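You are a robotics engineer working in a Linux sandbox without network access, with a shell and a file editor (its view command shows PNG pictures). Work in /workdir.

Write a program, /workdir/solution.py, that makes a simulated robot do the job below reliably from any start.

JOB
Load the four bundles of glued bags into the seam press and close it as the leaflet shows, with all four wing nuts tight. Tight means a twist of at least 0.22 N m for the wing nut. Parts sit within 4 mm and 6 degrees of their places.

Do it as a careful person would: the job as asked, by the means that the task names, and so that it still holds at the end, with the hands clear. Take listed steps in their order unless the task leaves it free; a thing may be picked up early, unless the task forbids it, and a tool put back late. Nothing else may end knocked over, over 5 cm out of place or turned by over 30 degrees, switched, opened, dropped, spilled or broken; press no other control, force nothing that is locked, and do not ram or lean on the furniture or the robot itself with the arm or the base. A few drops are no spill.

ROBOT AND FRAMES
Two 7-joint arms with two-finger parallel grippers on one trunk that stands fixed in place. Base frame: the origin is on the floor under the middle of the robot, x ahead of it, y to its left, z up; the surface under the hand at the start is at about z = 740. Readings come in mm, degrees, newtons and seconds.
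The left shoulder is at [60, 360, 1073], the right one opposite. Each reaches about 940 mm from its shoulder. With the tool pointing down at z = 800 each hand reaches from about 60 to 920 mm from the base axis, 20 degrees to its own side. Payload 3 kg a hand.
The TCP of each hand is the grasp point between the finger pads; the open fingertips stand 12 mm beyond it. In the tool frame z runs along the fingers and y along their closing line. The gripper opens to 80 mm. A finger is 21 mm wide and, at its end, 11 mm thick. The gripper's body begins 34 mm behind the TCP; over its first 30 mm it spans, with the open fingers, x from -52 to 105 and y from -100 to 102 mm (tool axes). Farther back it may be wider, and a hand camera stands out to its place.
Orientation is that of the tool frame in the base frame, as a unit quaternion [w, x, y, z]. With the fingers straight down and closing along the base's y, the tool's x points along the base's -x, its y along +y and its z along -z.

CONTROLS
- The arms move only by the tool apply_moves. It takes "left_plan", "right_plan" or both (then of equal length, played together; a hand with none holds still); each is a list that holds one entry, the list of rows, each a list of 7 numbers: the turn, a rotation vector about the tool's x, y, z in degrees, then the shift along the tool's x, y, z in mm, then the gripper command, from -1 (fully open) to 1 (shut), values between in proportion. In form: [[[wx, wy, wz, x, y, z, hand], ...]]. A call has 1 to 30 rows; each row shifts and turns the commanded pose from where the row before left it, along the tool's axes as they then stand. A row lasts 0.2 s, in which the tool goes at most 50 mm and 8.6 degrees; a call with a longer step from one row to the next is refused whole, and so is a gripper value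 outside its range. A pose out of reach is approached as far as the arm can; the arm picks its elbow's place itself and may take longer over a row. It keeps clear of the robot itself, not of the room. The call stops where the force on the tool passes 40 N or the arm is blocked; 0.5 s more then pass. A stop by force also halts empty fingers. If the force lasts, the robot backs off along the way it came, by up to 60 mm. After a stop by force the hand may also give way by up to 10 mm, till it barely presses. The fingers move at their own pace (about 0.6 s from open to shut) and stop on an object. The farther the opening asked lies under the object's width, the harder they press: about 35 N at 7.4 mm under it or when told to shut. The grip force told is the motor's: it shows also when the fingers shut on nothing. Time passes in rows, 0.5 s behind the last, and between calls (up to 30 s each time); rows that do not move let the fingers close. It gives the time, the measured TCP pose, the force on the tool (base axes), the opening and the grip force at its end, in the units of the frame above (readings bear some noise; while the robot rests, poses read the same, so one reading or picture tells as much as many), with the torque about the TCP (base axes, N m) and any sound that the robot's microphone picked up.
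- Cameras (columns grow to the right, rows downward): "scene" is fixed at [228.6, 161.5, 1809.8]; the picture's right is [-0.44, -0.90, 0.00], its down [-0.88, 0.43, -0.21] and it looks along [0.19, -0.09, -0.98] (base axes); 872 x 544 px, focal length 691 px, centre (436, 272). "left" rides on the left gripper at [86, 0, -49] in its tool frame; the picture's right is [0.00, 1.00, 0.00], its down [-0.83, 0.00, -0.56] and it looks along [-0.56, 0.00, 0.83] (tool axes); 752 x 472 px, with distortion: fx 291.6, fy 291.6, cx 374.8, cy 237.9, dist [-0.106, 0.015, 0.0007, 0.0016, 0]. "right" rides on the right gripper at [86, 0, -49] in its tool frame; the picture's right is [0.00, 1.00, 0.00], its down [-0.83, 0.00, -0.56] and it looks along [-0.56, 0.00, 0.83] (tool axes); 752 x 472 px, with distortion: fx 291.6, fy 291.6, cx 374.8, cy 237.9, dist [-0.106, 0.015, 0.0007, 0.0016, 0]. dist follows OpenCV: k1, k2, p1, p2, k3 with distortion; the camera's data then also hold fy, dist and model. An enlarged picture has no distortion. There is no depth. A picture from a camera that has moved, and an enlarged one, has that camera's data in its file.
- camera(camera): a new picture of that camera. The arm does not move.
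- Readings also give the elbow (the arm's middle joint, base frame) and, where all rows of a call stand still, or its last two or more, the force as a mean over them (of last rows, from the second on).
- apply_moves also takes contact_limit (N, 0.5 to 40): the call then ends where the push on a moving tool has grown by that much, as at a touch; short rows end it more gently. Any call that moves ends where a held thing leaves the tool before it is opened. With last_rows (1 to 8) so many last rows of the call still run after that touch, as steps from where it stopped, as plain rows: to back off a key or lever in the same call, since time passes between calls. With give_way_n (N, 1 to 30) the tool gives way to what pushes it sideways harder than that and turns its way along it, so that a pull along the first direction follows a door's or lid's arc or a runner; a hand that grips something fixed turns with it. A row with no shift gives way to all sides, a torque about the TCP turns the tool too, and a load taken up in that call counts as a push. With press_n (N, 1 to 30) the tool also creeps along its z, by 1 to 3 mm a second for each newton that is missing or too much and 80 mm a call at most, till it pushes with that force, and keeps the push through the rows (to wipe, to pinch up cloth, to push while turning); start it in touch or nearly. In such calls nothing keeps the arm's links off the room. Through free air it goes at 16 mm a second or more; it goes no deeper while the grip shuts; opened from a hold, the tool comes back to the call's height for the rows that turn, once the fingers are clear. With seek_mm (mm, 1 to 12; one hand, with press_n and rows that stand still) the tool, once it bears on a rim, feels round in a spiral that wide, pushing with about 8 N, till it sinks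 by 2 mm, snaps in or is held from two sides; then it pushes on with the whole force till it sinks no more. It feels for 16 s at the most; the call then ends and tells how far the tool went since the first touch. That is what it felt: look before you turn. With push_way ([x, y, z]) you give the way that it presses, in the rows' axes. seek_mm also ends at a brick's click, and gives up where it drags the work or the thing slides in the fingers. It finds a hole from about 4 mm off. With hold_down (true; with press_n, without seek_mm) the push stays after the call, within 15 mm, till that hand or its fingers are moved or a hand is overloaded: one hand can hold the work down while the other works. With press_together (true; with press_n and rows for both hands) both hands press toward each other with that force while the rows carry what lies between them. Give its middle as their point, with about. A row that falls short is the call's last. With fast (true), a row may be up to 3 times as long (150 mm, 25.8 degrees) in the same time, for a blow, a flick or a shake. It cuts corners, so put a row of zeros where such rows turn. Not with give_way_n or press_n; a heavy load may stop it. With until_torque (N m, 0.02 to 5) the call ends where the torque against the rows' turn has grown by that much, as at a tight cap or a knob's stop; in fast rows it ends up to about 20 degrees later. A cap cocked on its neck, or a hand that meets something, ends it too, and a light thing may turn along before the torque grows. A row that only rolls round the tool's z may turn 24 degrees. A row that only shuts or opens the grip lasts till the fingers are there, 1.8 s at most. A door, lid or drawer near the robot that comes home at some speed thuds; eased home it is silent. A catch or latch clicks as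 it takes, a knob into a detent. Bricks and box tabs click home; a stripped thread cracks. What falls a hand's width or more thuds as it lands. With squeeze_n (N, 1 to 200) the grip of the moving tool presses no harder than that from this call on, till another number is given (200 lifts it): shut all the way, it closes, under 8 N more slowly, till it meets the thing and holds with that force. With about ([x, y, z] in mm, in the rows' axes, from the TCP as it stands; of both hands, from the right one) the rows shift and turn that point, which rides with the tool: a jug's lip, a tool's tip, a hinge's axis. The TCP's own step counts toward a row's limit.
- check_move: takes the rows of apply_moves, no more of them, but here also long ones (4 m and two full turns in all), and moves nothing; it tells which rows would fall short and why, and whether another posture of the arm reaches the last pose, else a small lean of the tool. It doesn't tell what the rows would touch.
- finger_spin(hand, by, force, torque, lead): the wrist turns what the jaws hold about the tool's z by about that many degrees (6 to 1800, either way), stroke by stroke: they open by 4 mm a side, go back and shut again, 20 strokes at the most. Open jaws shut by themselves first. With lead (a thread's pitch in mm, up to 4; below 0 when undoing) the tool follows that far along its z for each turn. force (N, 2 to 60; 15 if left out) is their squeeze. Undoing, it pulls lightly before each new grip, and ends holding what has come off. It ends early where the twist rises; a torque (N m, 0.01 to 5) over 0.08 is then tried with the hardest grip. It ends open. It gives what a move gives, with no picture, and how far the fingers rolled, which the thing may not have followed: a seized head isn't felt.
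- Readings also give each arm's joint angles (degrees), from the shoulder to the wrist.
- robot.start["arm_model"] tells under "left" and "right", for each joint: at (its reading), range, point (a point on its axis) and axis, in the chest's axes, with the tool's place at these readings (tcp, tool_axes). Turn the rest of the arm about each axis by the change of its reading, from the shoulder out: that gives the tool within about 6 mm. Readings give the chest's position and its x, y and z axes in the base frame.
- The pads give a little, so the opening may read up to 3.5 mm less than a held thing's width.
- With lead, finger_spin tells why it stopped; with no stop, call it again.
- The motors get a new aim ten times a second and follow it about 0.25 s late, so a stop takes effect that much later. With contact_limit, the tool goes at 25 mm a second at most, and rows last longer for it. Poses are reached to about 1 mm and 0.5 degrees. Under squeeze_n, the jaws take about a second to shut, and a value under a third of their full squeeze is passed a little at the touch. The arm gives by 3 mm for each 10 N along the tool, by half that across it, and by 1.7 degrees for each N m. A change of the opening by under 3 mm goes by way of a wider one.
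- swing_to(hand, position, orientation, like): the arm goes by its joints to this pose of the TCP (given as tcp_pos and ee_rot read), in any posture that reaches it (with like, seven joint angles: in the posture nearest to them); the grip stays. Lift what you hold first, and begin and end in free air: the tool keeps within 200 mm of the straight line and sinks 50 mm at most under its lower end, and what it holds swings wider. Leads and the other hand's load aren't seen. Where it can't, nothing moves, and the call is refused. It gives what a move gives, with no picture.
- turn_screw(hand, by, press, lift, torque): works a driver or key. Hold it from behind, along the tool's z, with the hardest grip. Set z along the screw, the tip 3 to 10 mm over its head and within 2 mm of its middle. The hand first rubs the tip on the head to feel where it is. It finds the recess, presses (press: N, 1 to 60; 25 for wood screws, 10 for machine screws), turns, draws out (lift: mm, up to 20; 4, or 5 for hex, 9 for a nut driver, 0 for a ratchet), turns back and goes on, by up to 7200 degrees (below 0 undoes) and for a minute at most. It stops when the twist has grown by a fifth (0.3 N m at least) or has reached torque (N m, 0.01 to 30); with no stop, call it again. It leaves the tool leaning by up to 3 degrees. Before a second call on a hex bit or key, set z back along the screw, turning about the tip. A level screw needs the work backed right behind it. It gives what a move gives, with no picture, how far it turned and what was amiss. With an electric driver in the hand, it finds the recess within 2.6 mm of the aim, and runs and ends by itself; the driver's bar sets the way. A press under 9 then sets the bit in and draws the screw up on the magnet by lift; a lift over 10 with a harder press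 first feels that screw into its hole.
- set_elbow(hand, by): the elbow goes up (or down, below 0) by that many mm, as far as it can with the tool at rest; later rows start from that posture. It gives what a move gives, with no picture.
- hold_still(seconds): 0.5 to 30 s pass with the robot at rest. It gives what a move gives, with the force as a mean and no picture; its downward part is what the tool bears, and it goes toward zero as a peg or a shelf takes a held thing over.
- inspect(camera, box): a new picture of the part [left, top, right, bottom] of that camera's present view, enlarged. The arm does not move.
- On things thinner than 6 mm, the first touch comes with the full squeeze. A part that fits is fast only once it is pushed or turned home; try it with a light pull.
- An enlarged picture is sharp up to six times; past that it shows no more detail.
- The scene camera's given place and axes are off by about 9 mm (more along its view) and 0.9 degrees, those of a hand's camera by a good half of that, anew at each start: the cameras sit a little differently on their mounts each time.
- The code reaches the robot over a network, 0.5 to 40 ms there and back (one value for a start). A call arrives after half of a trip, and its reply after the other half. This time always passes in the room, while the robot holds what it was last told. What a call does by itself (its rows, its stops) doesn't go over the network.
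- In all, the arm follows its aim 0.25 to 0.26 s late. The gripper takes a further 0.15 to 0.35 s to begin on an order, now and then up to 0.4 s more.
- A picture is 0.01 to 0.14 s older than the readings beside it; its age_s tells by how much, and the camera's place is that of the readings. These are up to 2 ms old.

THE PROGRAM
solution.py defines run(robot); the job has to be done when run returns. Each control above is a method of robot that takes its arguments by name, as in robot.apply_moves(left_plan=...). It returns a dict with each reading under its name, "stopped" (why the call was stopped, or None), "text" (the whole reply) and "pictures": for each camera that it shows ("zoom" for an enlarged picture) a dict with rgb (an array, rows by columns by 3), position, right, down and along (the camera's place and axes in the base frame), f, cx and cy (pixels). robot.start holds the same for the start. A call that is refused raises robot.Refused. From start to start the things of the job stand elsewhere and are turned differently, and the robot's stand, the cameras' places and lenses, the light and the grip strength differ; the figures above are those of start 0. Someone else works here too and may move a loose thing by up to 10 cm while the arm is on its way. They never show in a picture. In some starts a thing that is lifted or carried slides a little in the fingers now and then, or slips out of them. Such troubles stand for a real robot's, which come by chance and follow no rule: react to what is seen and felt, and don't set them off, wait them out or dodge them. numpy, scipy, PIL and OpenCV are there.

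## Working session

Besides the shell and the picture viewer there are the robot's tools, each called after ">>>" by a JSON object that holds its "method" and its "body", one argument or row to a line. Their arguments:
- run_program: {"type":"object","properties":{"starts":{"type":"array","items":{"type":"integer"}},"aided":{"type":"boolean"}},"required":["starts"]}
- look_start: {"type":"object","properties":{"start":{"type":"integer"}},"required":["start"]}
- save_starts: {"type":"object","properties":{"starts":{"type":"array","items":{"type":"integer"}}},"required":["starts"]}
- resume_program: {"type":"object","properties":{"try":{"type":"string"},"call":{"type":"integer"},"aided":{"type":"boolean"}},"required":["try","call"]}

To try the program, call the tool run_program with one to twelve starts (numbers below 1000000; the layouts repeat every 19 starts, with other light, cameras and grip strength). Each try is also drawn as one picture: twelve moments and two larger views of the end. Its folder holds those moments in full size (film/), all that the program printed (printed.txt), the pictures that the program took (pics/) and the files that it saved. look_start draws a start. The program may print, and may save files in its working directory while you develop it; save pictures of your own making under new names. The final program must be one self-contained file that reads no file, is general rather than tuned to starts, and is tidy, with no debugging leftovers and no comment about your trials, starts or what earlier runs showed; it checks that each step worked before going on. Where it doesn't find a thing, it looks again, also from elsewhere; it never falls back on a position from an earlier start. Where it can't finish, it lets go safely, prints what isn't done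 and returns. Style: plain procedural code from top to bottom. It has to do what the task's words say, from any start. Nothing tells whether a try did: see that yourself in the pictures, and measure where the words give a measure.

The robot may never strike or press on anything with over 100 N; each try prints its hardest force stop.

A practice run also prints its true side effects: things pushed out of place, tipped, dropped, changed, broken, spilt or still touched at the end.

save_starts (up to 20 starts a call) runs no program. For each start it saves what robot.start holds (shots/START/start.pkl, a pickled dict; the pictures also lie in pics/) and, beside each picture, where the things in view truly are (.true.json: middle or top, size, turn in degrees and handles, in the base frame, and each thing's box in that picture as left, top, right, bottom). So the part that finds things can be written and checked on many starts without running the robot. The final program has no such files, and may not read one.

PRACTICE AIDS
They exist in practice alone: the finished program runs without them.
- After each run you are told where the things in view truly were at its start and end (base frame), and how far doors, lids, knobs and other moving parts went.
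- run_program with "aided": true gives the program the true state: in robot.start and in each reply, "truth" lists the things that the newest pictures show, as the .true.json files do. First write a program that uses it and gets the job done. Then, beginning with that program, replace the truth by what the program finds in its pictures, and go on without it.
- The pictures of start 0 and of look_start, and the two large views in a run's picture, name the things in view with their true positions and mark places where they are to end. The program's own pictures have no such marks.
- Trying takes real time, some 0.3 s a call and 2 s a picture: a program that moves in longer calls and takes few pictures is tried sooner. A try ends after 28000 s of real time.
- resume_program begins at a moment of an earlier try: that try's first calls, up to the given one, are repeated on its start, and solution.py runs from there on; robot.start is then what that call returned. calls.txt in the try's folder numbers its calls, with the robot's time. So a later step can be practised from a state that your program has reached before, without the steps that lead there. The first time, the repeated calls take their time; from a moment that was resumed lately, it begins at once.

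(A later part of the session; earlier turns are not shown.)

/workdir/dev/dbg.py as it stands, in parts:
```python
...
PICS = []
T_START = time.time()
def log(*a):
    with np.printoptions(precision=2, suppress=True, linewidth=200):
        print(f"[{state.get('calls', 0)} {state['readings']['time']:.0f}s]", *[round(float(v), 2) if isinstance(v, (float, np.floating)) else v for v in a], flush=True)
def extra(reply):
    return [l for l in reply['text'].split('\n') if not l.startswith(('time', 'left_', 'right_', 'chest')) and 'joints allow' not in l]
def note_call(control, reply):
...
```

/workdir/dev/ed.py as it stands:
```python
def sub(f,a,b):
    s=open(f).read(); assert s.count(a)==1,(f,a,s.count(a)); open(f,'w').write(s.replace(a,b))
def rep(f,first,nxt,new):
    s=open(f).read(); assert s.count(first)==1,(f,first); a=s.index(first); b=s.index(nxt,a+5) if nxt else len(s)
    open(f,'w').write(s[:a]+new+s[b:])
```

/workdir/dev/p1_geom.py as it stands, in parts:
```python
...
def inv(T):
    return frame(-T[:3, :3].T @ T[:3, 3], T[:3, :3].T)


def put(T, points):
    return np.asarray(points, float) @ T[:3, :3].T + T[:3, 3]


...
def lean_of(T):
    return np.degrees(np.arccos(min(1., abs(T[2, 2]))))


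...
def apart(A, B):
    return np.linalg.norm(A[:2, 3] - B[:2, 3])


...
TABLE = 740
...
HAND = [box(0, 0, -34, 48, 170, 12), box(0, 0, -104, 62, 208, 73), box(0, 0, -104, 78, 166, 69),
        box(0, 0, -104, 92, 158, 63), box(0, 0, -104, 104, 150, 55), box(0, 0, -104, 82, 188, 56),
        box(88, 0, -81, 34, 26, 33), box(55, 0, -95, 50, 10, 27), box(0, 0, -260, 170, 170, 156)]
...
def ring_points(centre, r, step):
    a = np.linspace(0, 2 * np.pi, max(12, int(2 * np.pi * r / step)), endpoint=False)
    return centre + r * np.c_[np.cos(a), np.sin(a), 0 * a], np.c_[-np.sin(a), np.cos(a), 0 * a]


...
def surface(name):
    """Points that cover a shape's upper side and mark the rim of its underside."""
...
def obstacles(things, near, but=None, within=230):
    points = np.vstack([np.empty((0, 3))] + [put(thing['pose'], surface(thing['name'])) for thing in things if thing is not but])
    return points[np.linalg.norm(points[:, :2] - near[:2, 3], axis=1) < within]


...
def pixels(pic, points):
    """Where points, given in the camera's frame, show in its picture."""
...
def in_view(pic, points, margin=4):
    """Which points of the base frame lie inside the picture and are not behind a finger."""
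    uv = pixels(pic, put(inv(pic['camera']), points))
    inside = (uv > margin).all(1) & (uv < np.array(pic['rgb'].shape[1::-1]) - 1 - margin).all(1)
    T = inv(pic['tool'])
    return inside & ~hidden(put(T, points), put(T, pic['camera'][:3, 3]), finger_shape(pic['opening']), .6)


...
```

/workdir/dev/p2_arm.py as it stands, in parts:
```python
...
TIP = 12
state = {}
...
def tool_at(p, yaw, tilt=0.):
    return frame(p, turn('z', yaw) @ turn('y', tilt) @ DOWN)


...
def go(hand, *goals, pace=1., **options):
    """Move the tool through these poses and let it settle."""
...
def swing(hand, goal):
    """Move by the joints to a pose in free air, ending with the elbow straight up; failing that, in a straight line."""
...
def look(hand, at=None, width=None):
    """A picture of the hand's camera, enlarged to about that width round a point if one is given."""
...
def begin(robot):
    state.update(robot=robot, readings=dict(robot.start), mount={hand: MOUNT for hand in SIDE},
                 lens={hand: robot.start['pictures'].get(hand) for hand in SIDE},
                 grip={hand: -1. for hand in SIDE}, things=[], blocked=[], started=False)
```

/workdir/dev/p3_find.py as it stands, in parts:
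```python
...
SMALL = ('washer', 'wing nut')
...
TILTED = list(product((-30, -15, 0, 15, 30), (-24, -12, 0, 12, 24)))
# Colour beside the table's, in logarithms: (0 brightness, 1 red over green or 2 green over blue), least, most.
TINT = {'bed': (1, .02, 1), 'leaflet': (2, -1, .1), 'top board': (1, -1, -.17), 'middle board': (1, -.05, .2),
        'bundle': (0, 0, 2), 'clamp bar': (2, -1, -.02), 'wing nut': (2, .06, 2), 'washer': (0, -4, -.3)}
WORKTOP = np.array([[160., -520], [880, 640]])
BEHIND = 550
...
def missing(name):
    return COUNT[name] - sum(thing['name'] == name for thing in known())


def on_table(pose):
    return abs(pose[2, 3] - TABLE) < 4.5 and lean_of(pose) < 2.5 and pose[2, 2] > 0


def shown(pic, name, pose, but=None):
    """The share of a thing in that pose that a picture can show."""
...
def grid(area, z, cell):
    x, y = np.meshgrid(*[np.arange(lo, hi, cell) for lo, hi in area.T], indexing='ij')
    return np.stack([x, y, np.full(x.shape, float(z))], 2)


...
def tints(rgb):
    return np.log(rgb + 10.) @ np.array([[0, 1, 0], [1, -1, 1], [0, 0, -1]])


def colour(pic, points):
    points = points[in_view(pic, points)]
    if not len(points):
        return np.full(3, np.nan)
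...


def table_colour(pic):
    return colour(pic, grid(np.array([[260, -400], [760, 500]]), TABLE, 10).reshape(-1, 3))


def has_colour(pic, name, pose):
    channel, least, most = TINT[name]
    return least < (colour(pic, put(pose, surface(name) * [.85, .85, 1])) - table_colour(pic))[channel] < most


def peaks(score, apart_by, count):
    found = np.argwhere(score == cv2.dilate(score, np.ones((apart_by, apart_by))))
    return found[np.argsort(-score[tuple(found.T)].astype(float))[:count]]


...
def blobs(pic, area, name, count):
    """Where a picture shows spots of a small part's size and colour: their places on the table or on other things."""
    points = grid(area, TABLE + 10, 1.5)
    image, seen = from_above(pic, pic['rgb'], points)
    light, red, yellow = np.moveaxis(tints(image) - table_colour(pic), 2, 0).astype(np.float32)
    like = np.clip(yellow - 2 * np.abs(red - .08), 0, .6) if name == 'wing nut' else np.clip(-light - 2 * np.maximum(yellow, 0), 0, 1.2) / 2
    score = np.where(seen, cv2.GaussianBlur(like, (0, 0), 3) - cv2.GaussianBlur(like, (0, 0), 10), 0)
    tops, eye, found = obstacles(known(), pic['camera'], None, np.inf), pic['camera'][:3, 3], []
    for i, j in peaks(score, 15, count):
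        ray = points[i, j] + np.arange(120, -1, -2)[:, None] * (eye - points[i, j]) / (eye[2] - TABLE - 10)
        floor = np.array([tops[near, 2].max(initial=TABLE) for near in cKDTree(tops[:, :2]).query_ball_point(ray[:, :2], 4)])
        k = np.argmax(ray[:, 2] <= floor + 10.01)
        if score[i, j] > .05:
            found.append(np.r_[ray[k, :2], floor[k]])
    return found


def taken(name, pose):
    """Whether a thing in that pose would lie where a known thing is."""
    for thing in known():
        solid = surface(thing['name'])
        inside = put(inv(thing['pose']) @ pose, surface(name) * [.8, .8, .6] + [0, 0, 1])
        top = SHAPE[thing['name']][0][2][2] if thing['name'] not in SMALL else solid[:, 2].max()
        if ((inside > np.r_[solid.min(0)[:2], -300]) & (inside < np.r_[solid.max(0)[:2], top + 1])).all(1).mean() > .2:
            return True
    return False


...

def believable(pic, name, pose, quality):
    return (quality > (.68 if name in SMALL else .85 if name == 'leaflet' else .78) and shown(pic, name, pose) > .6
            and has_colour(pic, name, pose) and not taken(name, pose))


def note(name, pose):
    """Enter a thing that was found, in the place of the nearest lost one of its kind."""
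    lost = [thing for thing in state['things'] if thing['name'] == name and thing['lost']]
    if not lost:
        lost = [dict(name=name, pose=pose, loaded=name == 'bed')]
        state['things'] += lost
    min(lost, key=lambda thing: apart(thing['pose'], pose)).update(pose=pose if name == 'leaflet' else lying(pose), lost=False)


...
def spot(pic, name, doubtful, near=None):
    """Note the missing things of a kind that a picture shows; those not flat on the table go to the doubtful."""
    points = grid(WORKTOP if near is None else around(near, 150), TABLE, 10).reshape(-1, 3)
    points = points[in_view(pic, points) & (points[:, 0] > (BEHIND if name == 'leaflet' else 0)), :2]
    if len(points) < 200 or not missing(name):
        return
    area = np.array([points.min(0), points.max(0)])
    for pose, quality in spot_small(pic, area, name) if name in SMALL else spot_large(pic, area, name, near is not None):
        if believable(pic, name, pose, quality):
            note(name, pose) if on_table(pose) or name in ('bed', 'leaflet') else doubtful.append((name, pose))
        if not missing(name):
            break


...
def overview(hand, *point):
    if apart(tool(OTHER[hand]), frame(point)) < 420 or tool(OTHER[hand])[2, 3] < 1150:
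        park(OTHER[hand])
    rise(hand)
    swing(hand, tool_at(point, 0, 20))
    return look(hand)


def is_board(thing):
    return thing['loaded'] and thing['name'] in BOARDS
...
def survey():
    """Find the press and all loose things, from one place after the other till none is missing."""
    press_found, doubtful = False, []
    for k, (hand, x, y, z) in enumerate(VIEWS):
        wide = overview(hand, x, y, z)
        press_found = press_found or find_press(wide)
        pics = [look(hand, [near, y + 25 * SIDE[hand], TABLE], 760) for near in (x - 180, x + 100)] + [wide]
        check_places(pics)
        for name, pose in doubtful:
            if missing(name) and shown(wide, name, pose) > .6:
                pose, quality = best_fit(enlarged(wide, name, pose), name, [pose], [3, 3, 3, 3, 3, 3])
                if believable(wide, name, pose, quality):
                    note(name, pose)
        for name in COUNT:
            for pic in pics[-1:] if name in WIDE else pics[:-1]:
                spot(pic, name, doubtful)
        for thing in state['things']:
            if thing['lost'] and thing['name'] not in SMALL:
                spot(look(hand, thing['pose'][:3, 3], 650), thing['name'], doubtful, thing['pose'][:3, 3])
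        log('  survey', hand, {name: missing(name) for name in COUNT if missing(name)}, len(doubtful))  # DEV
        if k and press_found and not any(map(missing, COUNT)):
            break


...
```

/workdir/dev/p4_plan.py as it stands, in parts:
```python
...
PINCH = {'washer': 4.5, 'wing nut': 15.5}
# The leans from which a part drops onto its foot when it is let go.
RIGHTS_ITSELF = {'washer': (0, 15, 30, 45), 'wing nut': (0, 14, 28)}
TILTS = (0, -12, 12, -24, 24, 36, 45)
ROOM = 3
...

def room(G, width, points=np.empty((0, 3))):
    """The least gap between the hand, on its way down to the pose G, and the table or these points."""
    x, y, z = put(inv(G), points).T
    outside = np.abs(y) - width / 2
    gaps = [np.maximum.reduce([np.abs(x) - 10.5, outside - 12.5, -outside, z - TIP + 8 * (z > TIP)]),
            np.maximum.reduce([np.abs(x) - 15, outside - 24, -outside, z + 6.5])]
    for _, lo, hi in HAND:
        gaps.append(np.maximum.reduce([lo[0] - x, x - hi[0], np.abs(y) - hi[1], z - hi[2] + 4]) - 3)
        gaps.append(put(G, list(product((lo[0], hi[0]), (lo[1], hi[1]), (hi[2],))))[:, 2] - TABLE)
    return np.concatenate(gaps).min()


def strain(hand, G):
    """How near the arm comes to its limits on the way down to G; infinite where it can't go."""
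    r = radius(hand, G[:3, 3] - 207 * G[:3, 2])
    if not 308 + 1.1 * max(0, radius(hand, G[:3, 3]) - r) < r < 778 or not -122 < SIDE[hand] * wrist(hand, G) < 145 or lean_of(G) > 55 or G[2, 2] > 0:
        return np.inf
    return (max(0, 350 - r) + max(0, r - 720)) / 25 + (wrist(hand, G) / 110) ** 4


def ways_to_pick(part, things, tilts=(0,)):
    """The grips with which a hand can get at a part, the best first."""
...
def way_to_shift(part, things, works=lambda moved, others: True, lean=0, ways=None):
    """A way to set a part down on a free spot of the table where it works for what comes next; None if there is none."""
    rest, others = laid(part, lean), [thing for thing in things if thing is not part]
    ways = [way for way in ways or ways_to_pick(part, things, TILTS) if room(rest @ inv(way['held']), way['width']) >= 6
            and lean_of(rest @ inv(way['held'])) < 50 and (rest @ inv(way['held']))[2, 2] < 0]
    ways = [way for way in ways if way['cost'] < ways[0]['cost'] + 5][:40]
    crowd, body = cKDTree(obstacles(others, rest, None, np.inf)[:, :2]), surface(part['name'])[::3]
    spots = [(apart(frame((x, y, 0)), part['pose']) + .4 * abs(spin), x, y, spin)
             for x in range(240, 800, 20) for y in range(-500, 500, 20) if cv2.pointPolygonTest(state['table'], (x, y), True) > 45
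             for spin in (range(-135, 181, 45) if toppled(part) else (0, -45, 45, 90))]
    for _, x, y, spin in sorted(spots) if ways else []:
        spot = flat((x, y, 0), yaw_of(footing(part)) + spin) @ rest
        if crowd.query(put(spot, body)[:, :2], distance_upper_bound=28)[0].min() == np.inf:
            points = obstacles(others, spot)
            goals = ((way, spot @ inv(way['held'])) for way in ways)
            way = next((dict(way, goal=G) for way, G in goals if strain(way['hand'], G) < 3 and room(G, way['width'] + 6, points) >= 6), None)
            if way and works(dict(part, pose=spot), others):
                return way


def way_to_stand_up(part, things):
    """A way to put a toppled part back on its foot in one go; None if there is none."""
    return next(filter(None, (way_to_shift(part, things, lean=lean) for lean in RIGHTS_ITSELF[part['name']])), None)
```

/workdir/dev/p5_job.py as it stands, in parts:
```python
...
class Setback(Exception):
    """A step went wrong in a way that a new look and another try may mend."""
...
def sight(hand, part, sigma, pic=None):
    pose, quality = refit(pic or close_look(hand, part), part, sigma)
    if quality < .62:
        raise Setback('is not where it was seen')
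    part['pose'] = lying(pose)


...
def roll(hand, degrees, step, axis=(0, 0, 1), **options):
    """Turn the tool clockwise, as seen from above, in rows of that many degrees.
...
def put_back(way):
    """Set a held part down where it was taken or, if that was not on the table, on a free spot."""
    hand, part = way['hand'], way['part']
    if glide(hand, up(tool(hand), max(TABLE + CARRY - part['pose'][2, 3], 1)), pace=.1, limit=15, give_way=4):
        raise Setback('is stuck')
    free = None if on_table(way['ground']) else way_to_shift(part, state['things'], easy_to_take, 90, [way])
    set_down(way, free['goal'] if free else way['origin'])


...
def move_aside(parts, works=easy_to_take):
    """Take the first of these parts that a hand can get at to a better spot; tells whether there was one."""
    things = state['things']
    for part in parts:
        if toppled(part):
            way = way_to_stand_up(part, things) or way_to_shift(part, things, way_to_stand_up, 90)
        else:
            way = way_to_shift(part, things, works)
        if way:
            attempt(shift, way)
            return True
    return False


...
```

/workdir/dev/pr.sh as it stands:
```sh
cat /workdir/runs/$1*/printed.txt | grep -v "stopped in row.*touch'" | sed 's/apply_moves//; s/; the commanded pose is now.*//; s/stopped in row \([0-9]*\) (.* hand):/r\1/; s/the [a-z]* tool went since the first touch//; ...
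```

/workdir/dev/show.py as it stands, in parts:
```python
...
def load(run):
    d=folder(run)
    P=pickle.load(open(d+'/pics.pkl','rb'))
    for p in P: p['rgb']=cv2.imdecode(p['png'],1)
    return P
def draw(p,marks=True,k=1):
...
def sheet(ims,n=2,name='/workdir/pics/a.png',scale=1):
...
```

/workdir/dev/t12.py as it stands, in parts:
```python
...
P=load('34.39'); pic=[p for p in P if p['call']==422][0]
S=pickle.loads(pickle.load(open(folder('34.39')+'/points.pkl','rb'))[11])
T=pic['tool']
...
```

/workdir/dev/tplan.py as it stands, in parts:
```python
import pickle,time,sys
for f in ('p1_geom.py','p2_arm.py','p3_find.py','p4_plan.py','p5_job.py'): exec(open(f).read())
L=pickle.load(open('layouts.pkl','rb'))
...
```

```bash
cd /workdir/dev; python - <<'E'
from ed import *
sub('dbg.py',"for v in a], flush=True)","for v in a], file=LOG, flush=True)")
sub('dbg.py',"T_START = time.time()","T_START = time.time()\nLOG = open('log.txt', 'w')\n_print = print\ndef print(*a, **k):\n    _print(*a, **k)\n    if 'file' not in k: _print(*a, file=LOG, flush=True)")
E
sed -i 's/printed.txt/log.txt/' pr.sh; cd ../runs; for r in 037_start9 037_start11; do echo $r; grep -E ">>|SHIFT|ground|opening|looking|blocked|refused|left [0-9-]" $r/printed.txt | cut -c1-130; done
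```

```text
037_start9
[95 98s]   opening 40.6 [-0.4   0.    0.8  -0.04  0.01 -0.02]
>> dropped 75 wing nut  [ 575. -179.  752.] lean 118 roll -1 call 139
>> moved False 0 wing nut  [ 575. -179.  752.] lean 118 roll -1 call 139
[150 169s]   opening 19.5 [-0.2  -0.4  -0.2   0.    0.   -0.04]
>> dropped 110 washer  [ 624. -249.  740.] lean 0 roll 0 call 185
[196 226s]   opening 40.9 [ 0.7   0.2   0.2  -0.02  0.04 -0.01]
>> dropped 55 wing nut  [603. 140. 753.] lean 120 roll 0 call 224
[224 258s] SHIFT to [598.02 132.88 756.87] 17.68 part lean 90.0
[235 282s]   ground -0.96 [ 0.8  -0.2   0.1  -0.02 -0.01  0.  ]
[236 284s]   opening 41.0 [ 0.4   0.6  -0.5   0.01  0.   -0.02]
[240 294s]   left 6.4
>> moved True 10 wing nut  [593. 119. 748.] lean 89 roll -18 call 266
[266 316s] SHIFT to [625.63 132.18 759.19] 30.34 part lean 14.0
[277 336s]   ground -1.05 [-0.4  -1.    0.   -0.03 -0.01 -0.01]
[278 338s]   opening 2.7 [-0.4  -0.1   0.4   0.    0.   -0.03]
The wing nut was not gripped; looking again.
>> moved True 4 wing nut  [589. 107. 740.] lean 0 roll 0 call 296
[307 375s]   opening 15.8 [ 0.1  -0.4   1.3   0.02  0.03 -0.05]
>> dropped 70 wing nut  [595. 133. 740.] lean 0 roll 0 call 330
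[341 428s]   opening 19.6 [ 0.7  -1.   -0.2  -0.02 -0.01 -0.02]
>> dropped 115 washer  [ 308. -226.  739.] lean 0 roll 0 call 375
[386 481s]   opening 40.5 [ 0.2  -0.4   0.    0.    0.    0.02]
[388 488s]     * apply_moves ['the left forearm leant on something, up to 20 N', 'stopped in row 17 (left hand): the arm was block
>> dropped 115 wing nut  [562. 102. 751.] lean 120 roll 0 call 412
[412 512s] SHIFT to [564.63 174.15 756.79] 41.99 part lean 90.0
[423 534s]   ground -1.91 [-0.2  -0.3   0.6   0.02  0.03 -0.03]
[424 536s]   opening 40.6 [-0.5  -0.1  -0.5  -0.02 -0.01 -0.04]
[428 546s]   left 8.1
>> moved True 11 wing nut  [572. 165. 753.] lean 120 roll 0 call 452
[452 567s] SHIFT to [584.11 155.01 755.22] 29.83 part lean 90.0
[463 590s]   ground -2.84 [ 0.9  -0.1  -0.3   0.   -0.03 -0.05]
[464 591s]   opening 41.0 [-0.2  -0.6   0.4  -0.01  0.01  0.  ]
[468 601s]   left 6.2
>> moved True 10 wing nut  [593. 141. 748.] lean 90 roll -19 call 494
[494 622s] SHIFT to [598.56 125.76 761.16] 37.82 part lean 28.0
[505 645s]   ground -1.99 [-0.5   0.2  -0.4   0.    0.02  0.03]
[506 647s]   opening 0.2 [-0.2  -0.5   1.3  -0.02 -0.01 -0.04]
The wing nut was not gripped; looking again.
>> moved True 10 wing nut  [600. 103. 748.] lean 90 roll -18 call 531
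[531 669s] SHIFT to [610.48 110.73 761.28] 38.07 part lean 28.0
[542 691s]   ground -1.11 [-0.4  -0.4   0.6  -0.03  0.04  0.03]
[543 693s]   opening 0.0 [-0.6   0.5  -0.8  -0.01  0.    0.02]
The wing nut was not gripped; looking again.
>> moved True 11 wing nut  [618. 122. 748.] lean 90 roll -19 call 571
037_start11
The wing nut is not where it was seen; looking again.
[139 130s]   opening 19.9 [ 0.6  -1.2   0.5   0.    0.02  0.  ]
>> dropped 110 washer  [ 446. -457.  751.] lean 87 roll 0 call 201
[201 182s] SHIFT to [ 727.87 -227.21  754.51] 41.82 part lean 45.0
The washer is not where it was seen; looking again.
>> moved True 9 washer  [ 445. -457.  751.] lean 87 roll 0 call 251
[251 227s] SHIFT to [ 727.91 -227.23  754.51] 42.03 part lean 45.0
The washer is not where it was seen; looking again.
>> moved True 13 washer  [ 445. -458.  752.] lean 87 roll 0 call 311
[311 276s] SHIFT to [ 727.95 -227.22  754.51] 42.14 part lean 45.0
The washer is not where it was seen; looking again.
>> moved True 16 washer  [ 445. -458.  752.] lean 87 roll 0 call 371
[371 326s] SHIFT to [ 727.95 -227.22  754.51] 42.14 part lean 45.0
The washer is not where it was seen; looking again.
>> moved True 10 washer  [ 450. -458.  752.] lean 87 roll 0 call 422
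[431 387s]   opening 40.4 [ 0.5  -0.3   0.1  -0.03  0.03 -0.02]
>> dropped 80 wing nut  [645. 255. 752.] lean 119 roll 1 call 470
[470 423s] SHIFT to [646.09 236.04 756.83] 17.12 part lean 90.0
[481 446s]   ground -1.42 [-0.7  -0.4   1.1   0.04  0.   -0.03]
[482 447s]   opening 40.9 [-0.3  -0.3   0.3   0.03 -0.02  0.01]
[486 457s]   left 3.0
>> moved True 19 wing nut  [659. 226. 747.] lean 89 roll -17 call 544
[544 494s] SHIFT to [639.8  240.13 752.72] 1.04 part lean 90.0
[553 512s]   ground -0.09 [-0.6   0.1   1.3  -0.02  0.02  0.01]
[554 514s]   opening 38.8 [-1.1   0.1   0.    0.02 -0.02 -0.01]
[558 522s]   left 6.1
>> moved True 20 wing nut  [653. 230. 747.] lean 90 roll -17 call 613
[613 560s] SHIFT to [639.98 219.97 752.96] 0.15 part lean 90.0
[622 580s]   ground -0.05 [-0.3   0.2   0.7   0.02 -0.01 -0.01]
[623 582s]   opening 39.2 [ 0.2   0.1   0.    0.   -0.02  0.01]
[628 595s]   left 3.8
>> moved True 23 wing nut  [650. 235. 747.] lean 91 roll -19 call 690
[690 633s] SHIFT to [648.02 232.74 761.39] 27.09 part lean 28.0
[699 650s]   ground -0.52 [ 0.1  -0.6   0.2   0.02 -0.01  0.01]
[700 651s]   opening 14.9 [-0.9   0.1   8.6  -0.02  0.01  0.02]
The wing nut was not gripped; looking again.
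>> moved True 10 wing nut  [655. 247. 740.] lean 0 roll 0 call 746
```

```bash
cd /workdir/dev; python show.py 37.11 720 727 735 737 >/dev/null; grep -n "spot washer" ../runs/037_start11/printed.txt | sed -n 5,32p | cut -c1-130; grep -h "leant" ../runs/037_start9/printed.txt | cut -c1-250
```

```text
39:[72 62s]     spot washer [0.38, 0.24] [292.41 200.65 739.81] 0.21
40:[73 62s]     spot washer [0.23, 0.19] [292.44 182.28 739.93] 0.28
41:[74 62s]     spot washer [0.15, 0.14] [289.7  131.42 740.27] 0.22
42:[75 62s]     spot washer [0.97] [712.63 -26.69 739.7 ] 0.49
50:[87 77s]     spot washer [0.96] [600.09 272.31 739.81] 0.51
51:[88 77s]     spot washer [0.92] [539.16 276.99 739.87] 0.41
75:[124 107s]     spot washer [0.96] [599.97 269.71 738.52] 0.51
76:[125 107s]     spot washer [0.91] [539.22 274.25 738.66] 0.37
77:[126 107s]     spot washer [0.97] [713.17 -28.81 738.53] 0.38
92:[155 157s]     spot washer [0.39] [475.28 -98.48 878.57] 0.42
94:[157 157s]     spot washer [1.0, 0.3] [ 542.45 -130.5   758.33] 0.52
95:[158 157s]     spot washer [0.3, 0.29] [290.53 448.94 739.96] 0.05
96:[158 157s]     spot washer [0.29, 0.38, 0.33, 0.33, 0.67, 0.13] [291.92 452.46 751.29] 78.46
97:[159 157s]     spot washer [0.38, 0.23] [289.99 199.82 739.86] 0.12
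98:[159 157s]     spot washer [0.34, 0.77, 0.64, 0.66, 0.51, 0.4] [281.59 201.87 750.99] 83.39
99:[160 157s]     spot washer [0.29, 0.24] [289.95 181.76 739.67] 0.04
100:[160 157s]     spot washer [0.31, 0.26, 0.37, 0.44, 0.35, 0.63] [283.04 165.6  750.96] 80.21
101:[161 157s]     spot washer [0.18, 0.11] [656.63 543.88 753.65] 0.18
102:[161 157s]     spot washer [0.17, 0.07, 0.28, 0.18, 0.2, 0.23] [657.18 539.56 757.82] 24.21
103:[162 157s]     spot washer [0.33, 0.12] [528.5  542.11 753.63] 0.14
104:[162 157s]     spot washer [0.31, 0.65, 0.61, 0.27, 0.09, 0.3] [526.64 515.49 764.34] 87.25
105:[163 157s]     spot washer [0.24, 0.24] [664.6  326.87 753.42] 0.08
106:[163 157s]     spot washer [0.29, 0.65, 0.31, 0.3, 0.21, 0.26] [647.38 324.49 764.34] 84.44
107:[164 157s]     spot washer [0.28, 0.17] [531.36 324.88 753.29] 0.16
108:[164 157s]     spot washer [0.31, 0.68, 0.7, 0.64, 0.27, 0.36] [529.66 326.16 764.37] 87.23
115:[175 169s]     spot washer [0.94] [598.96 272.11 738.54] 0.46
116:[176 169s]     spot washer [0.0] [472.35 -99.01 878.9 ] 0.23
117:[177 169s]     spot washer [0.94] [537.95 276.81 738.78] 0.35
[388 488s]     * apply_moves ['the left forearm leant on something, up to 20 N', 'stopped in row 17 (left hand): the arm was blocked (forearm on something outside); the commanded pose is now the measured one']
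```

View /workdir/pics/a.png

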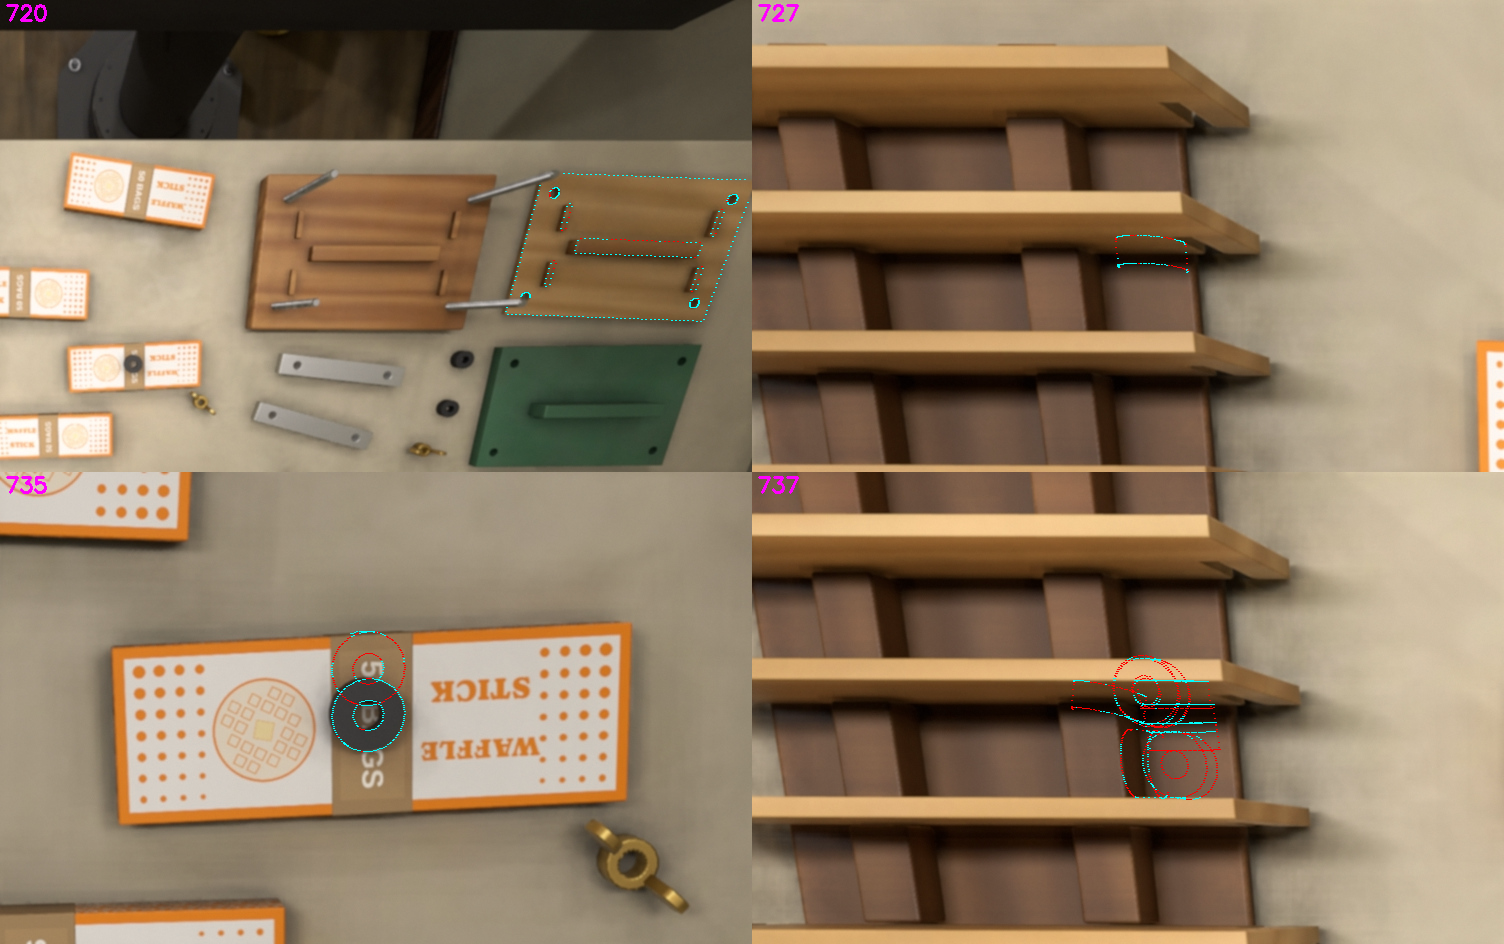

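```bash
cd /workdir/dev; export OMP_NUM_THREADS=1; cat > t13.py <<'E'
import pickle,sys,os
from show import *
for f in ('p1_geom.py','p2_arm.py','p3_find.py'): exec(open(f).read())
np.set_printoptions(precision=2,suppress=True,linewidth=200)
R={}
for d in sorted(glob.glob('/workdir/runs/03[2-7]_*')):
    if not os.path.exists(d+'/points.pkl') or not os.path.exists(d+'/pics.pkl'): continue
    pts=pickle.load(open(d+'/points.pkl','rb'))
    if 0 not in pts: continue
    S=pickle.loads(pts[0]); state.update(S)
    try: P=[p for p in pickle.load(open(d+'/pics.pkl','rb')) if 38<p['call']<=S['calls']]
    except Exception: continue
    ref={}; rack=[]
    for p in P:
        p['rgb']=cv2.imdecode(p['png'],1) if 'png' in p else p['rgb']
        if 'dist' in p: ref[p['hand']]=table_colour(p)
        if p['hand'] not in ref: continue
        for t in state['things']:
            if shown(p,t['name'],t['pose'],t)>.75:
                R.setdefault(t['name'],[]).append(colour(p,put(t['pose'],surface(t['name'])*[.85,.85,1]))-ref[p['hand']])
        R.setdefault('table',[]).append(table_colour(p)-ref[p['hand']])
        R.setdefault('rack',[]).append(colour(p,grid(np.array([[400,-520],[500,-470]]),TABLE,3).reshape(-1,3))-ref[p['hand']])
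    print(d[-11:],len(P),*ref.values())
for n,v in R.items():
    v=np.array(v); v=v[~np.isnan(v).any(1)]
    print(n,len(v),*np.percentile(v,[0,2,50,98,100],axis=0).T)
E
python t13.py
```

```text
034_start38 31 [4.98 0.09 0.18] [4.8  0.13 0.18]
034_start39 35 [5.04 0.12 0.17] [4.98 0.06 0.16]
034_start43 40 [4.93 0.12 0.16] [4.84 0.14 0.15]
037_start11 47 [5.03 0.12 0.2 ] [4.97 0.1  0.18]
/037_start9 40 [4.93 0.13 0.21] [4.64 0.12 0.18]
bed 39 [-0.4  -0.36 -0.21 -0.06 -0.05] [0.12 0.13 0.16 0.24 0.25] [0.06 0.06 0.09 0.21 0.22]
leaflet 8 [0.05 0.05 0.12 0.22 0.22] [-0.09 -0.09 -0.07 -0.03 -0.03] [-0.11 -0.11 -0.09 -0.07 -0.07]
top board 35 [-0.81 -0.8  -0.64 -0.46 -0.42] [-0.45 -0.43 -0.37 -0.34 -0.34] [-0.02 -0.01  0.05  0.1   0.1 ]
middle board 31 [-0.48 -0.48 -0.31 -0.16 -0.13] [0.07 0.08 0.12 0.17 0.17] [0.09 0.1  0.2  0.28 0.28]
clamp bar 135 [-0.06  0.02  0.33  0.64  0.7 ] [-0.13 -0.13 -0.1  -0.06 -0.05] [-0.2  -0.2  -0.15 -0.11 -0.11]
wing nut 277 [-0.97 -0.83 -0.33  0.01  0.16] [-0.04 -0.    0.08  0.15  0.17] [0.09 0.13 0.34 0.51 0.58]
washer 267 [-1.17 -1.07 -0.77 -0.36 -0.26] [-0.15 -0.15 -0.09 -0.02  0.  ] [-0.18 -0.17 -0.14 -0.04  0.01]
bundle 180 [0.37 0.4  0.51 0.75 0.77] [-0.14 -0.13 -0.06 -0.    0.01] [-0.13 -0.13 -0.07 -0.04 -0.04]
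table 186 [-0.87 -0.7   0.    0.39  0.42] [-0.37 -0.08 -0.01  0.11  0.13] [-0.05 -0.04 -0.01  0.08  0.22]
rack 42 [-0.95 -0.93 -0.22  0.44  0.46] [-0.08 -0.08 -0.01  0.24  0.25] [-0.05 -0.04 -0.01  0.25  0.27]
```

```bash
cd /workdir/dev; export OMP_NUM_THREADS=1; python - <<'E'
from ed import *
f='p3_find.py'
rep(f,"# Colour beside the table's","WORKTOP =",'''# Colour beside the table's, in logarithms: the least and the most of brightness, red over green and green over blue.
TINT = {'bed': [(-2, .02, -1), (2, 1, 1)], 'leaflet': [(-2, -1, -1), (2, 1, .1)],
        'top board': [(-2, -1, -1), (2, -.17, 1)], 'middle board': [(-2, -.03, -1), (2, .3, 1)],
        'bundle': [(.05, -1, -1), (2, 1, 1)], 'clamp bar': [(-2, -1, -1), (2, 1, -.02)],
        'wing nut': [(-2, -.12, .06), (2, .26, 2)], 'washer': [(-4, -.25, -1), (-.15, .05, .06)]}
''')
rep(f,'def table_colour(pic):','def peaks','''def has_colour(pic, name, pose):
    tint = colour(pic, put(pose, surface(name) * [.85, .85, 1])) - state['table colour']
    return (tint > TINT[name][0]).all() and (tint < TINT[name][1]).all()


''')
sub(f,"tints(image) - table_colour(pic)","tints(cv2.GaussianBlur(image, (0, 0), 1)) - state['table colour']")
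sub(f,"    like = np.clip(yellow - 2 * np.abs(red - .08), 0, .6) if name == 'wing nut' else np.clip(-light - 2 * np.maximum(yellow, 0), 0, 1.2) / 2\n",
"""    brass = yellow - 2 * np.abs(red - .08)
    black = -light / 2 - 1.5 * np.abs(red + .08) - np.maximum(yellow + .05, 0) + .05
    like = np.clip(brass if name == 'wing nut' else black, 0, .6)
""")
sub(f,"surface(name) * [.8, .8, .6] + [0, 0, 1])","surface(name) * [.8, .8, 0])")
sub(f,"top + 1])","top - 3])")
sub(f,'''    swing(hand, tool_at(point, 0, 20))
    return look(hand)
''','''    swing(hand, tool_at(point, 0, 20))
    pic = look(hand)
    state['table colour'] = colour(pic, grid(np.array([[260, -400], [760, 500]]), TABLE, 10).reshape(-1, 3))
    return pic
''')
rep(f,'def believable','def note','''def believable(pic, name, pose, quality):
    """Whether a fit is a thing of that kind; it takes more where a closer look has shown none before."""
    refuted = any(apart(pose, old) < 15 and not on_table(pose) for old in state['refuted'])
    least = .88 if refuted else .68 if name in SMALL else .85 if name == 'leaflet' else .78
    return quality > least and shown(pic, name, pose) > .6 and has_colour(pic, name, pose) and not taken(name, pose)


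''')
sub(f,"doubtful.append((name, pose))","doubtful.append((quality, name, pose))")
sub(f,"        for name, pose in doubtful:\n            if missing(name) and shown","        for _, name, pose in sorted(doubtful, key=lambda doubt: -doubt[0]):\n            if missing(name) and not taken(name, pose) and shown")
sub('p2_arm.py',"blocked=[], ","blocked=[], refuted=[], ")
sub('p5_job.py',"    if quality < .62:\n        raise Setback('is not where it was seen')","    if quality < .62:\n        state['refuted'].append(part['pose'])\n        raise Setback('is not where it was seen')")

f='p4_plan.py'
sub(f,'''# The leans from which a part drops onto its foot when it is let go.
RIGHTS_ITSELF = {'washer': (0, 15, 30, 45), 'wing nut': (0, 14, 28)}
''','''# The leans from which it sinks onto its foot, or onto its side, when it is let go.
ONTO_FOOT, ONTO_SIDE = 34, 82
''')
sub(f,"lean_of(G) > 55","lean_of(G) > 58")
sub(f,'''if room(rest @ inv(way['held']), way['width']) >= 6
            and lean_of(rest @ inv(way['held'])) < 50 and (rest @ inv(way['held']))[2, 2] < 0]''','''if room(rest @ inv(way['held']), way['width']) >= 2]''')
sub(f,"            points = obstacles(others, spot)\n","            points = obstacles(others, spot, within=360)\n")
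sub(f,"room(G, way['width'] + 6, points) >= 6)","room(G, way['width'] + 6, points, 4) >= 6)")
rep(f,'def room(','def strain','''def room(G, width, points=np.empty((0, 3)), sunk=0):
    """The least gap between the hand, on its way down to the pose G, and these points or the table, sunk by that much."""
    x, y, z = put(inv(G), points).T
    outside = np.abs(y) - width / 2
    gaps = [np.maximum.reduce([np.abs(x) - 10.5, outside - 12.5, -outside, z - TIP + 8 * (z > TIP)]),
            np.maximum.reduce([np.abs(x) - 15, outside - 24, -outside, z + 6.5])]
    for _, lo, hi in HAND:
        gaps.append(np.maximum.reduce([lo[0] - x, x - hi[0], np.abs(y) - hi[1], z - hi[2] + 4]) - 3)
        gaps.append(put(G, list(product((lo[0], hi[0]), (lo[1], hi[1]), (hi[2],))))[:, 2] - TABLE + sunk)
    return np.concatenate(gaps).min()


''')
s=open(f).read(); i=s.index('def way_to_stand_up')
open(f,'w').write(s[:i]+'''def way_to_stand_up(part, things):
    """A way to put a toppled part back on its foot in one go; None if there is none."""
    return way_to_shift(part, things, lean=ONTO_FOOT, ways=ways_to_pick(part, things))
''')
f='p5_job.py'
sub(f,"way_to_shift(part, things, way_to_stand_up, 90)","way_to_shift(part, things, way_to_stand_up, ONTO_SIDE, ways_to_pick(part, things))")
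sub(f,"easy_to_take, 90, [way])","easy_to_take, ONTO_SIDE, [way])")
E
cat > t14.py <<'E'
import pickle,sys,os,time
from show import *
for f in ('p1_geom.py','p2_arm.py','p3_find.py','p4_plan.py','p5_job.py'): exec(open(f).read())
np.set_printoptions(precision=2,suppress=True,linewidth=200)
res={n:[] for n in SMALL}
for d in sorted(glob.glob('/workdir/runs/03[2-7]_*')):
    if not os.path.exists(d+'/points.pkl') or not os.path.exists(d+'/pics.pkl'): continue
    pts=pickle.load(open(d+'/points.pkl','rb'))
    if 0 not in pts: continue
    S=pickle.loads(pts[0]); state.update(S)
    try: P=[p for p in pickle.load(open(d+'/pics.pkl','rb')) if 38<p['call']<=S['calls']]
    except Exception: continue
    k=9
    for p in P:
        p['rgb']=cv2.imdecode(p['png'],1); k+=1
        if 'dist' in p: k=0; state['table colour']=colour(p, grid(np.array([[260, -400], [760, 500]]), TABLE, 10).reshape(-1, 3)); continue
        if k>3 or p['f']>900: continue
        pts=grid(WORKTOP,TABLE,10).reshape(-1,3); pts=pts[in_view(p,pts),:2]
        area=np.array([pts.min(0),pts.max(0)])
        for name in SMALL:
            B=np.array(blobs(p,area,name,12)).reshape(-1,3)
            T=[t for t in state['things'] if t['name']==name and shown(p,name,t['pose'],t)>.9]
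            r=[next((i for i,b in enumerate(B) if np.linalg.norm(b[:2]-t['pose'][:2,3])<12),'x') for t in T]
            if T: res[name].append(''.join(map(str,sorted(r,key=str)))+f'/{len(B)}')
for n in res: print(n,*res[n])
E
python t14.py
```

```text
washer 0/12 0123/12 012/12 024/12 0/12 0123/12 0123/12 015/12 2/12 0/6 x/12 0x/12 0/12 234x/12 123/8 01/12 012/12 012/12 9/12 01/12 01x/12 12x/12 0/12 0/12 109x/12 01/8 01/6
wing nut 0/7 0123/12 01/3 01/12 0/8 0/4 012/11 01/2 12/9 01/3 0/1 123x/12 123x/6 12x/4 12x/9 01/12 0123/11 1/12 1x/7 2x/11 013/12 01/7 0124/12 123/8
```

```bash
cd /workdir/dev; export OMP_NUM_THREADS=1; sed -i "s/            B=np.array(blobs(p,area,name,12)).reshape(-1,3)/            for t in state['things']: t['lost']=t['name']==name\n            B=np.array(blobs(p,area,name,12)).reshape(-1,3)\n            for t in state['things']: t['lost']=False/" t14.py; cat >> t14.py <<'E'
E
python t14.py; sed "s/'p3_find.py'/'old\/p3_find.py'/" t14.py > t15.py; python t15.py
```

```text
washer 0/12 0123/12 012/12 024/12 0/12 0123/12 0123/12 015/12 2/12 0/6 0/12 01/12 0/12 1234/12 123/8 01/12 012/12 012/12 9/12 01/12 01x/12 012/12 0/12 0/12 109x/12 01/8 01/6
wing nut 0/7 0123/12 01/3 01/12 0/8 0/4 012/11 01/2 12/9 01/3 0/1 0123/12 0123/6 012/4 012/9 01/12 0123/11 1/12 01/7 02/11 013/12 01/7 0124/12 123/8
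washer 0/12 0123/12 012/12 013/12 0/12 0123/12 0123/12 012/12 0/12 0/12 0/12 01/12 0/12 0123/12 123/12 01/12 012/12 012/12 1/12 01/12 01x/12 12x/12 2/12 0/12 123/12 01/12 01/12
wing nut 0/12 0123/12 01/4 01/12 0/7 0/12 013/12 01/2 12/12 01/9 0/3 0123/6 0123/4 012/4 012/6 01/12 0123/5 1/12 01/9 02/12 013/12 01/2 0123/12 123/6
```

```bash
cd /workdir/dev; export OMP_NUM_THREADS=1; python - <<'E'
from ed import *
sub('p3_find.py',"black = -light / 2 - 1.5 * np.abs(red + .08) - np.maximum(yellow + .05, 0) + .05","black = -light / 2 - 2 * np.maximum(np.abs(red + .1) - .12, 0) - np.maximum(yellow, 0)")
E
python t14.py
```

```text
washer 0/12 0123/12 012/12 025/12 0/12 0123/12 0123/12 016/12 3/12 0/12 0/12 01/12 0/12 0234/12 123/7 01/12 012/12 012/12 7/12 03/12 01x/12 12x/12 0/12 0/12 109x/12 01/12 03/5
wing nut 0/7 0123/12 01/3 01/12 0/8 0/4 012/11 01/2 12/9 01/3 0/1 0123/12 0123/6 012/4 012/9 01/12 0123/11 1/12 01/7 02/11 013/12 01/7 0124/12 123/8
```

```bash
cd /workdir/dev; export OMP_NUM_THREADS=1; python - <<'E'
s=open('t14.py').read()
s=s.replace("            if T: res","""            if name=='washer' and any(x=='x' or x>4 for x in r):
                im=draw(p,False)
                for i,b in enumerate(B):
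                    u=pixels(p,put(inv(p['camera']),[b+[0,0,9]]))[0].astype(int); cv2.putText(im,str(i),(int(u[0]),int(u[1])),0,.6,(255,0,255),2)
                ims.append(im); print(d[-11:],p['call'],r,state['table colour'])
            if T: res""").replace("res={","ims=[];res={")+"sheet(ims[:6],2,scale=.9)"
open('t15.py','w').write(s)
E
python t15.py | head -8
```

```text
034_start38 68 [2, 0, 5] [4.8  0.13 0.18]
034_start39 70 [0, 6, 1] [4.98 0.06 0.16]
037_start11 79 [7] [4.97 0.1  0.18]
037_start11 81 [0, 'x', 1] [4.97 0.1  0.18]
/037_start9 45 [2, 'x', 1] [4.93 0.13 0.21]
/037_start9 75 [9, 10, 'x'] [4.64 0.12 0.18]
washer 0/12 0123/12 012/12 025/12 0/12 0123/12 0123/12 016/12 3/12 0/12 0/12 01/12 0/12 0234/12 123/7 01/12 012/12 012/12 7/12 03/12 01x/12 12x/12 0/12 0/12 109x/12 01/12 03/5
wing nut 0/7 0123/12 01/3 01/12 0/8 0/4 012/11 01/2 12/9 01/3 0/1 0123/12 0123/6 012/4 012/9 01/12 0123/11 1/12 01/7 02/11 013/12 01/7 0124/12 123/8
```

View /workdir/pics/a.png

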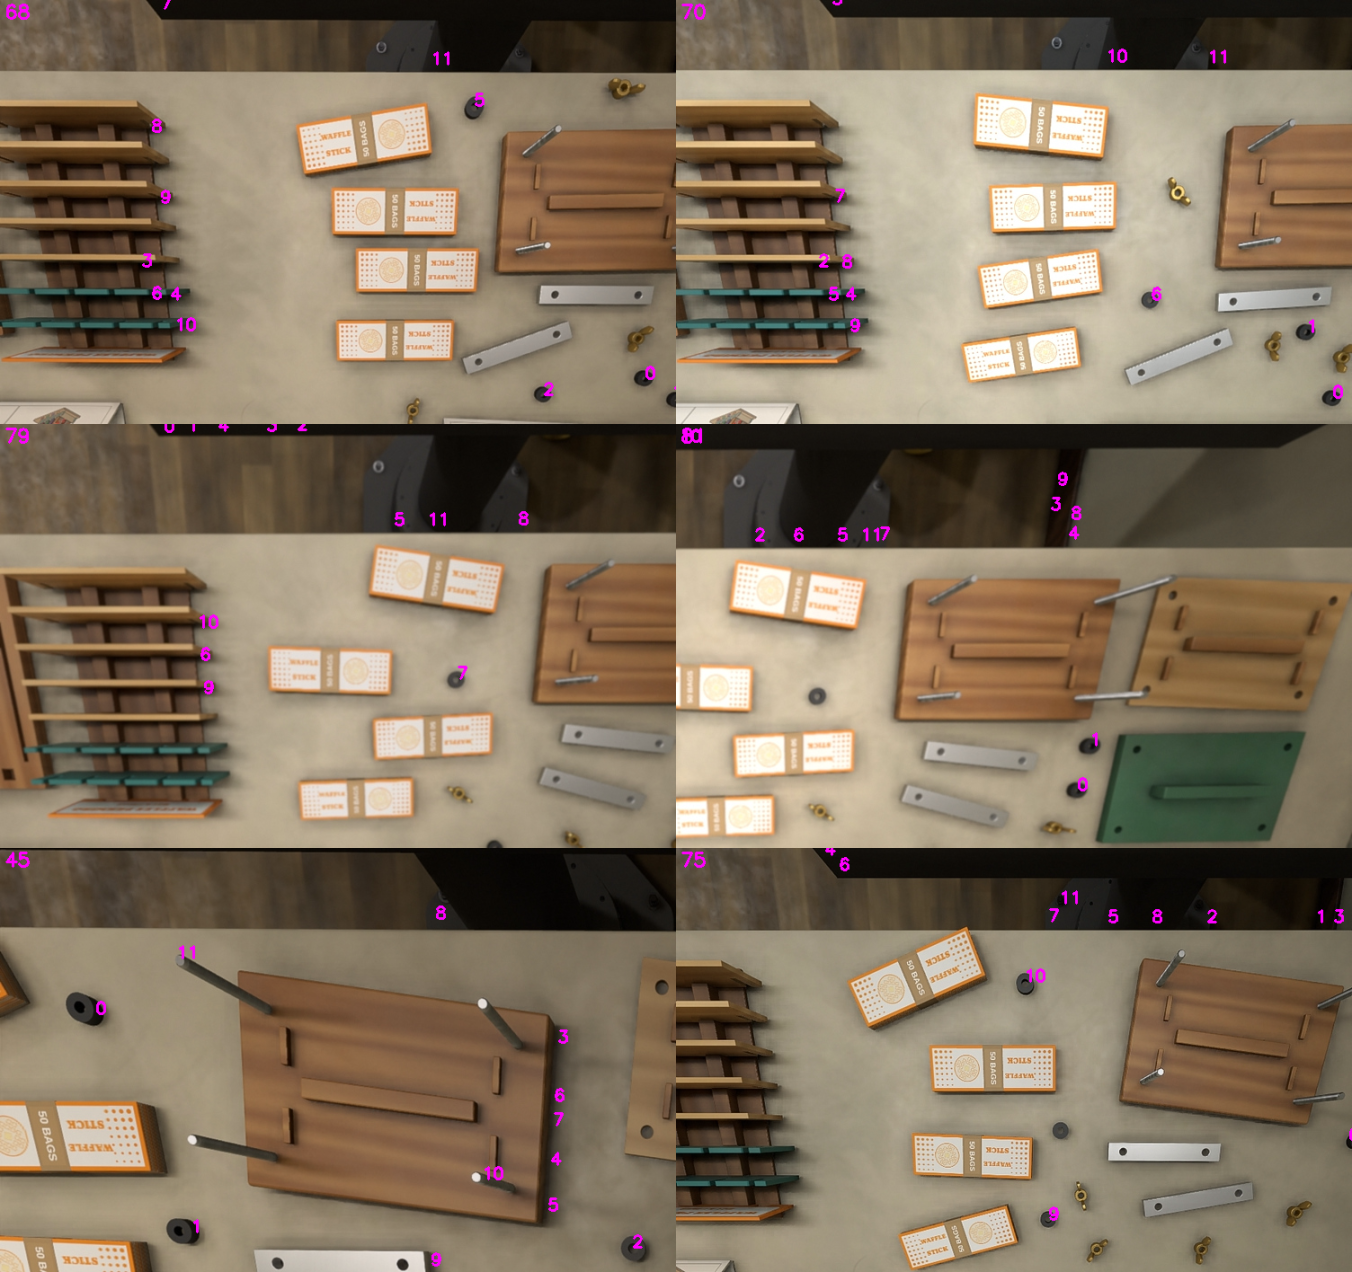

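```bash
cd /workdir/dev; export OMP_NUM_THREADS=1; python - <<'E'
from ed import *
f='p3_find.py'
sub(f,'''    like = np.clip(brass if name == 'wing nut' else black, 0, .6)
    score = np.where(seen, cv2.GaussianBlur(like, (0, 0), 3) - cv2.GaussianBlur(like, (0, 0), 10), 0)
''','''    like = cv2.GaussianBlur(np.clip(brass, 0, .6) if name == 'wing nut' else np.clip(black, -.2, .6), (0, 0), 3)
    rim = [np.roll(like, np.rint(p[:2]).astype(int), (0, 1)) for p in ring_points(np.zeros(3), 17, 9)[0]]
    score = np.where(seen, like - np.sort(rim, 0)[-3], 0)
''')
sub(f,"(-.15, .05, .06)","(-.05, .05, .06)")
E
python t15.py | head -8
```

```text
034_start39 47 [2, 4, 0, 5] [5.04 0.12 0.17]
034_start39 70 [0, 8, 4] [4.98 0.06 0.16]
034_start43 53 ['x'] [4.93 0.12 0.16]
034_start43 54 [0, 'x'] [4.93 0.12 0.16]
034_start43 83 [7, 'x', 6, 9] [4.84 0.14 0.15]
037_start11 45 [0, 10] [5.03 0.12 0.2 ]
037_start11 79 [7] [4.97 0.1  0.18]
/037_start9 45 [8, 1, 0] [4.93 0.13 0.21]
```

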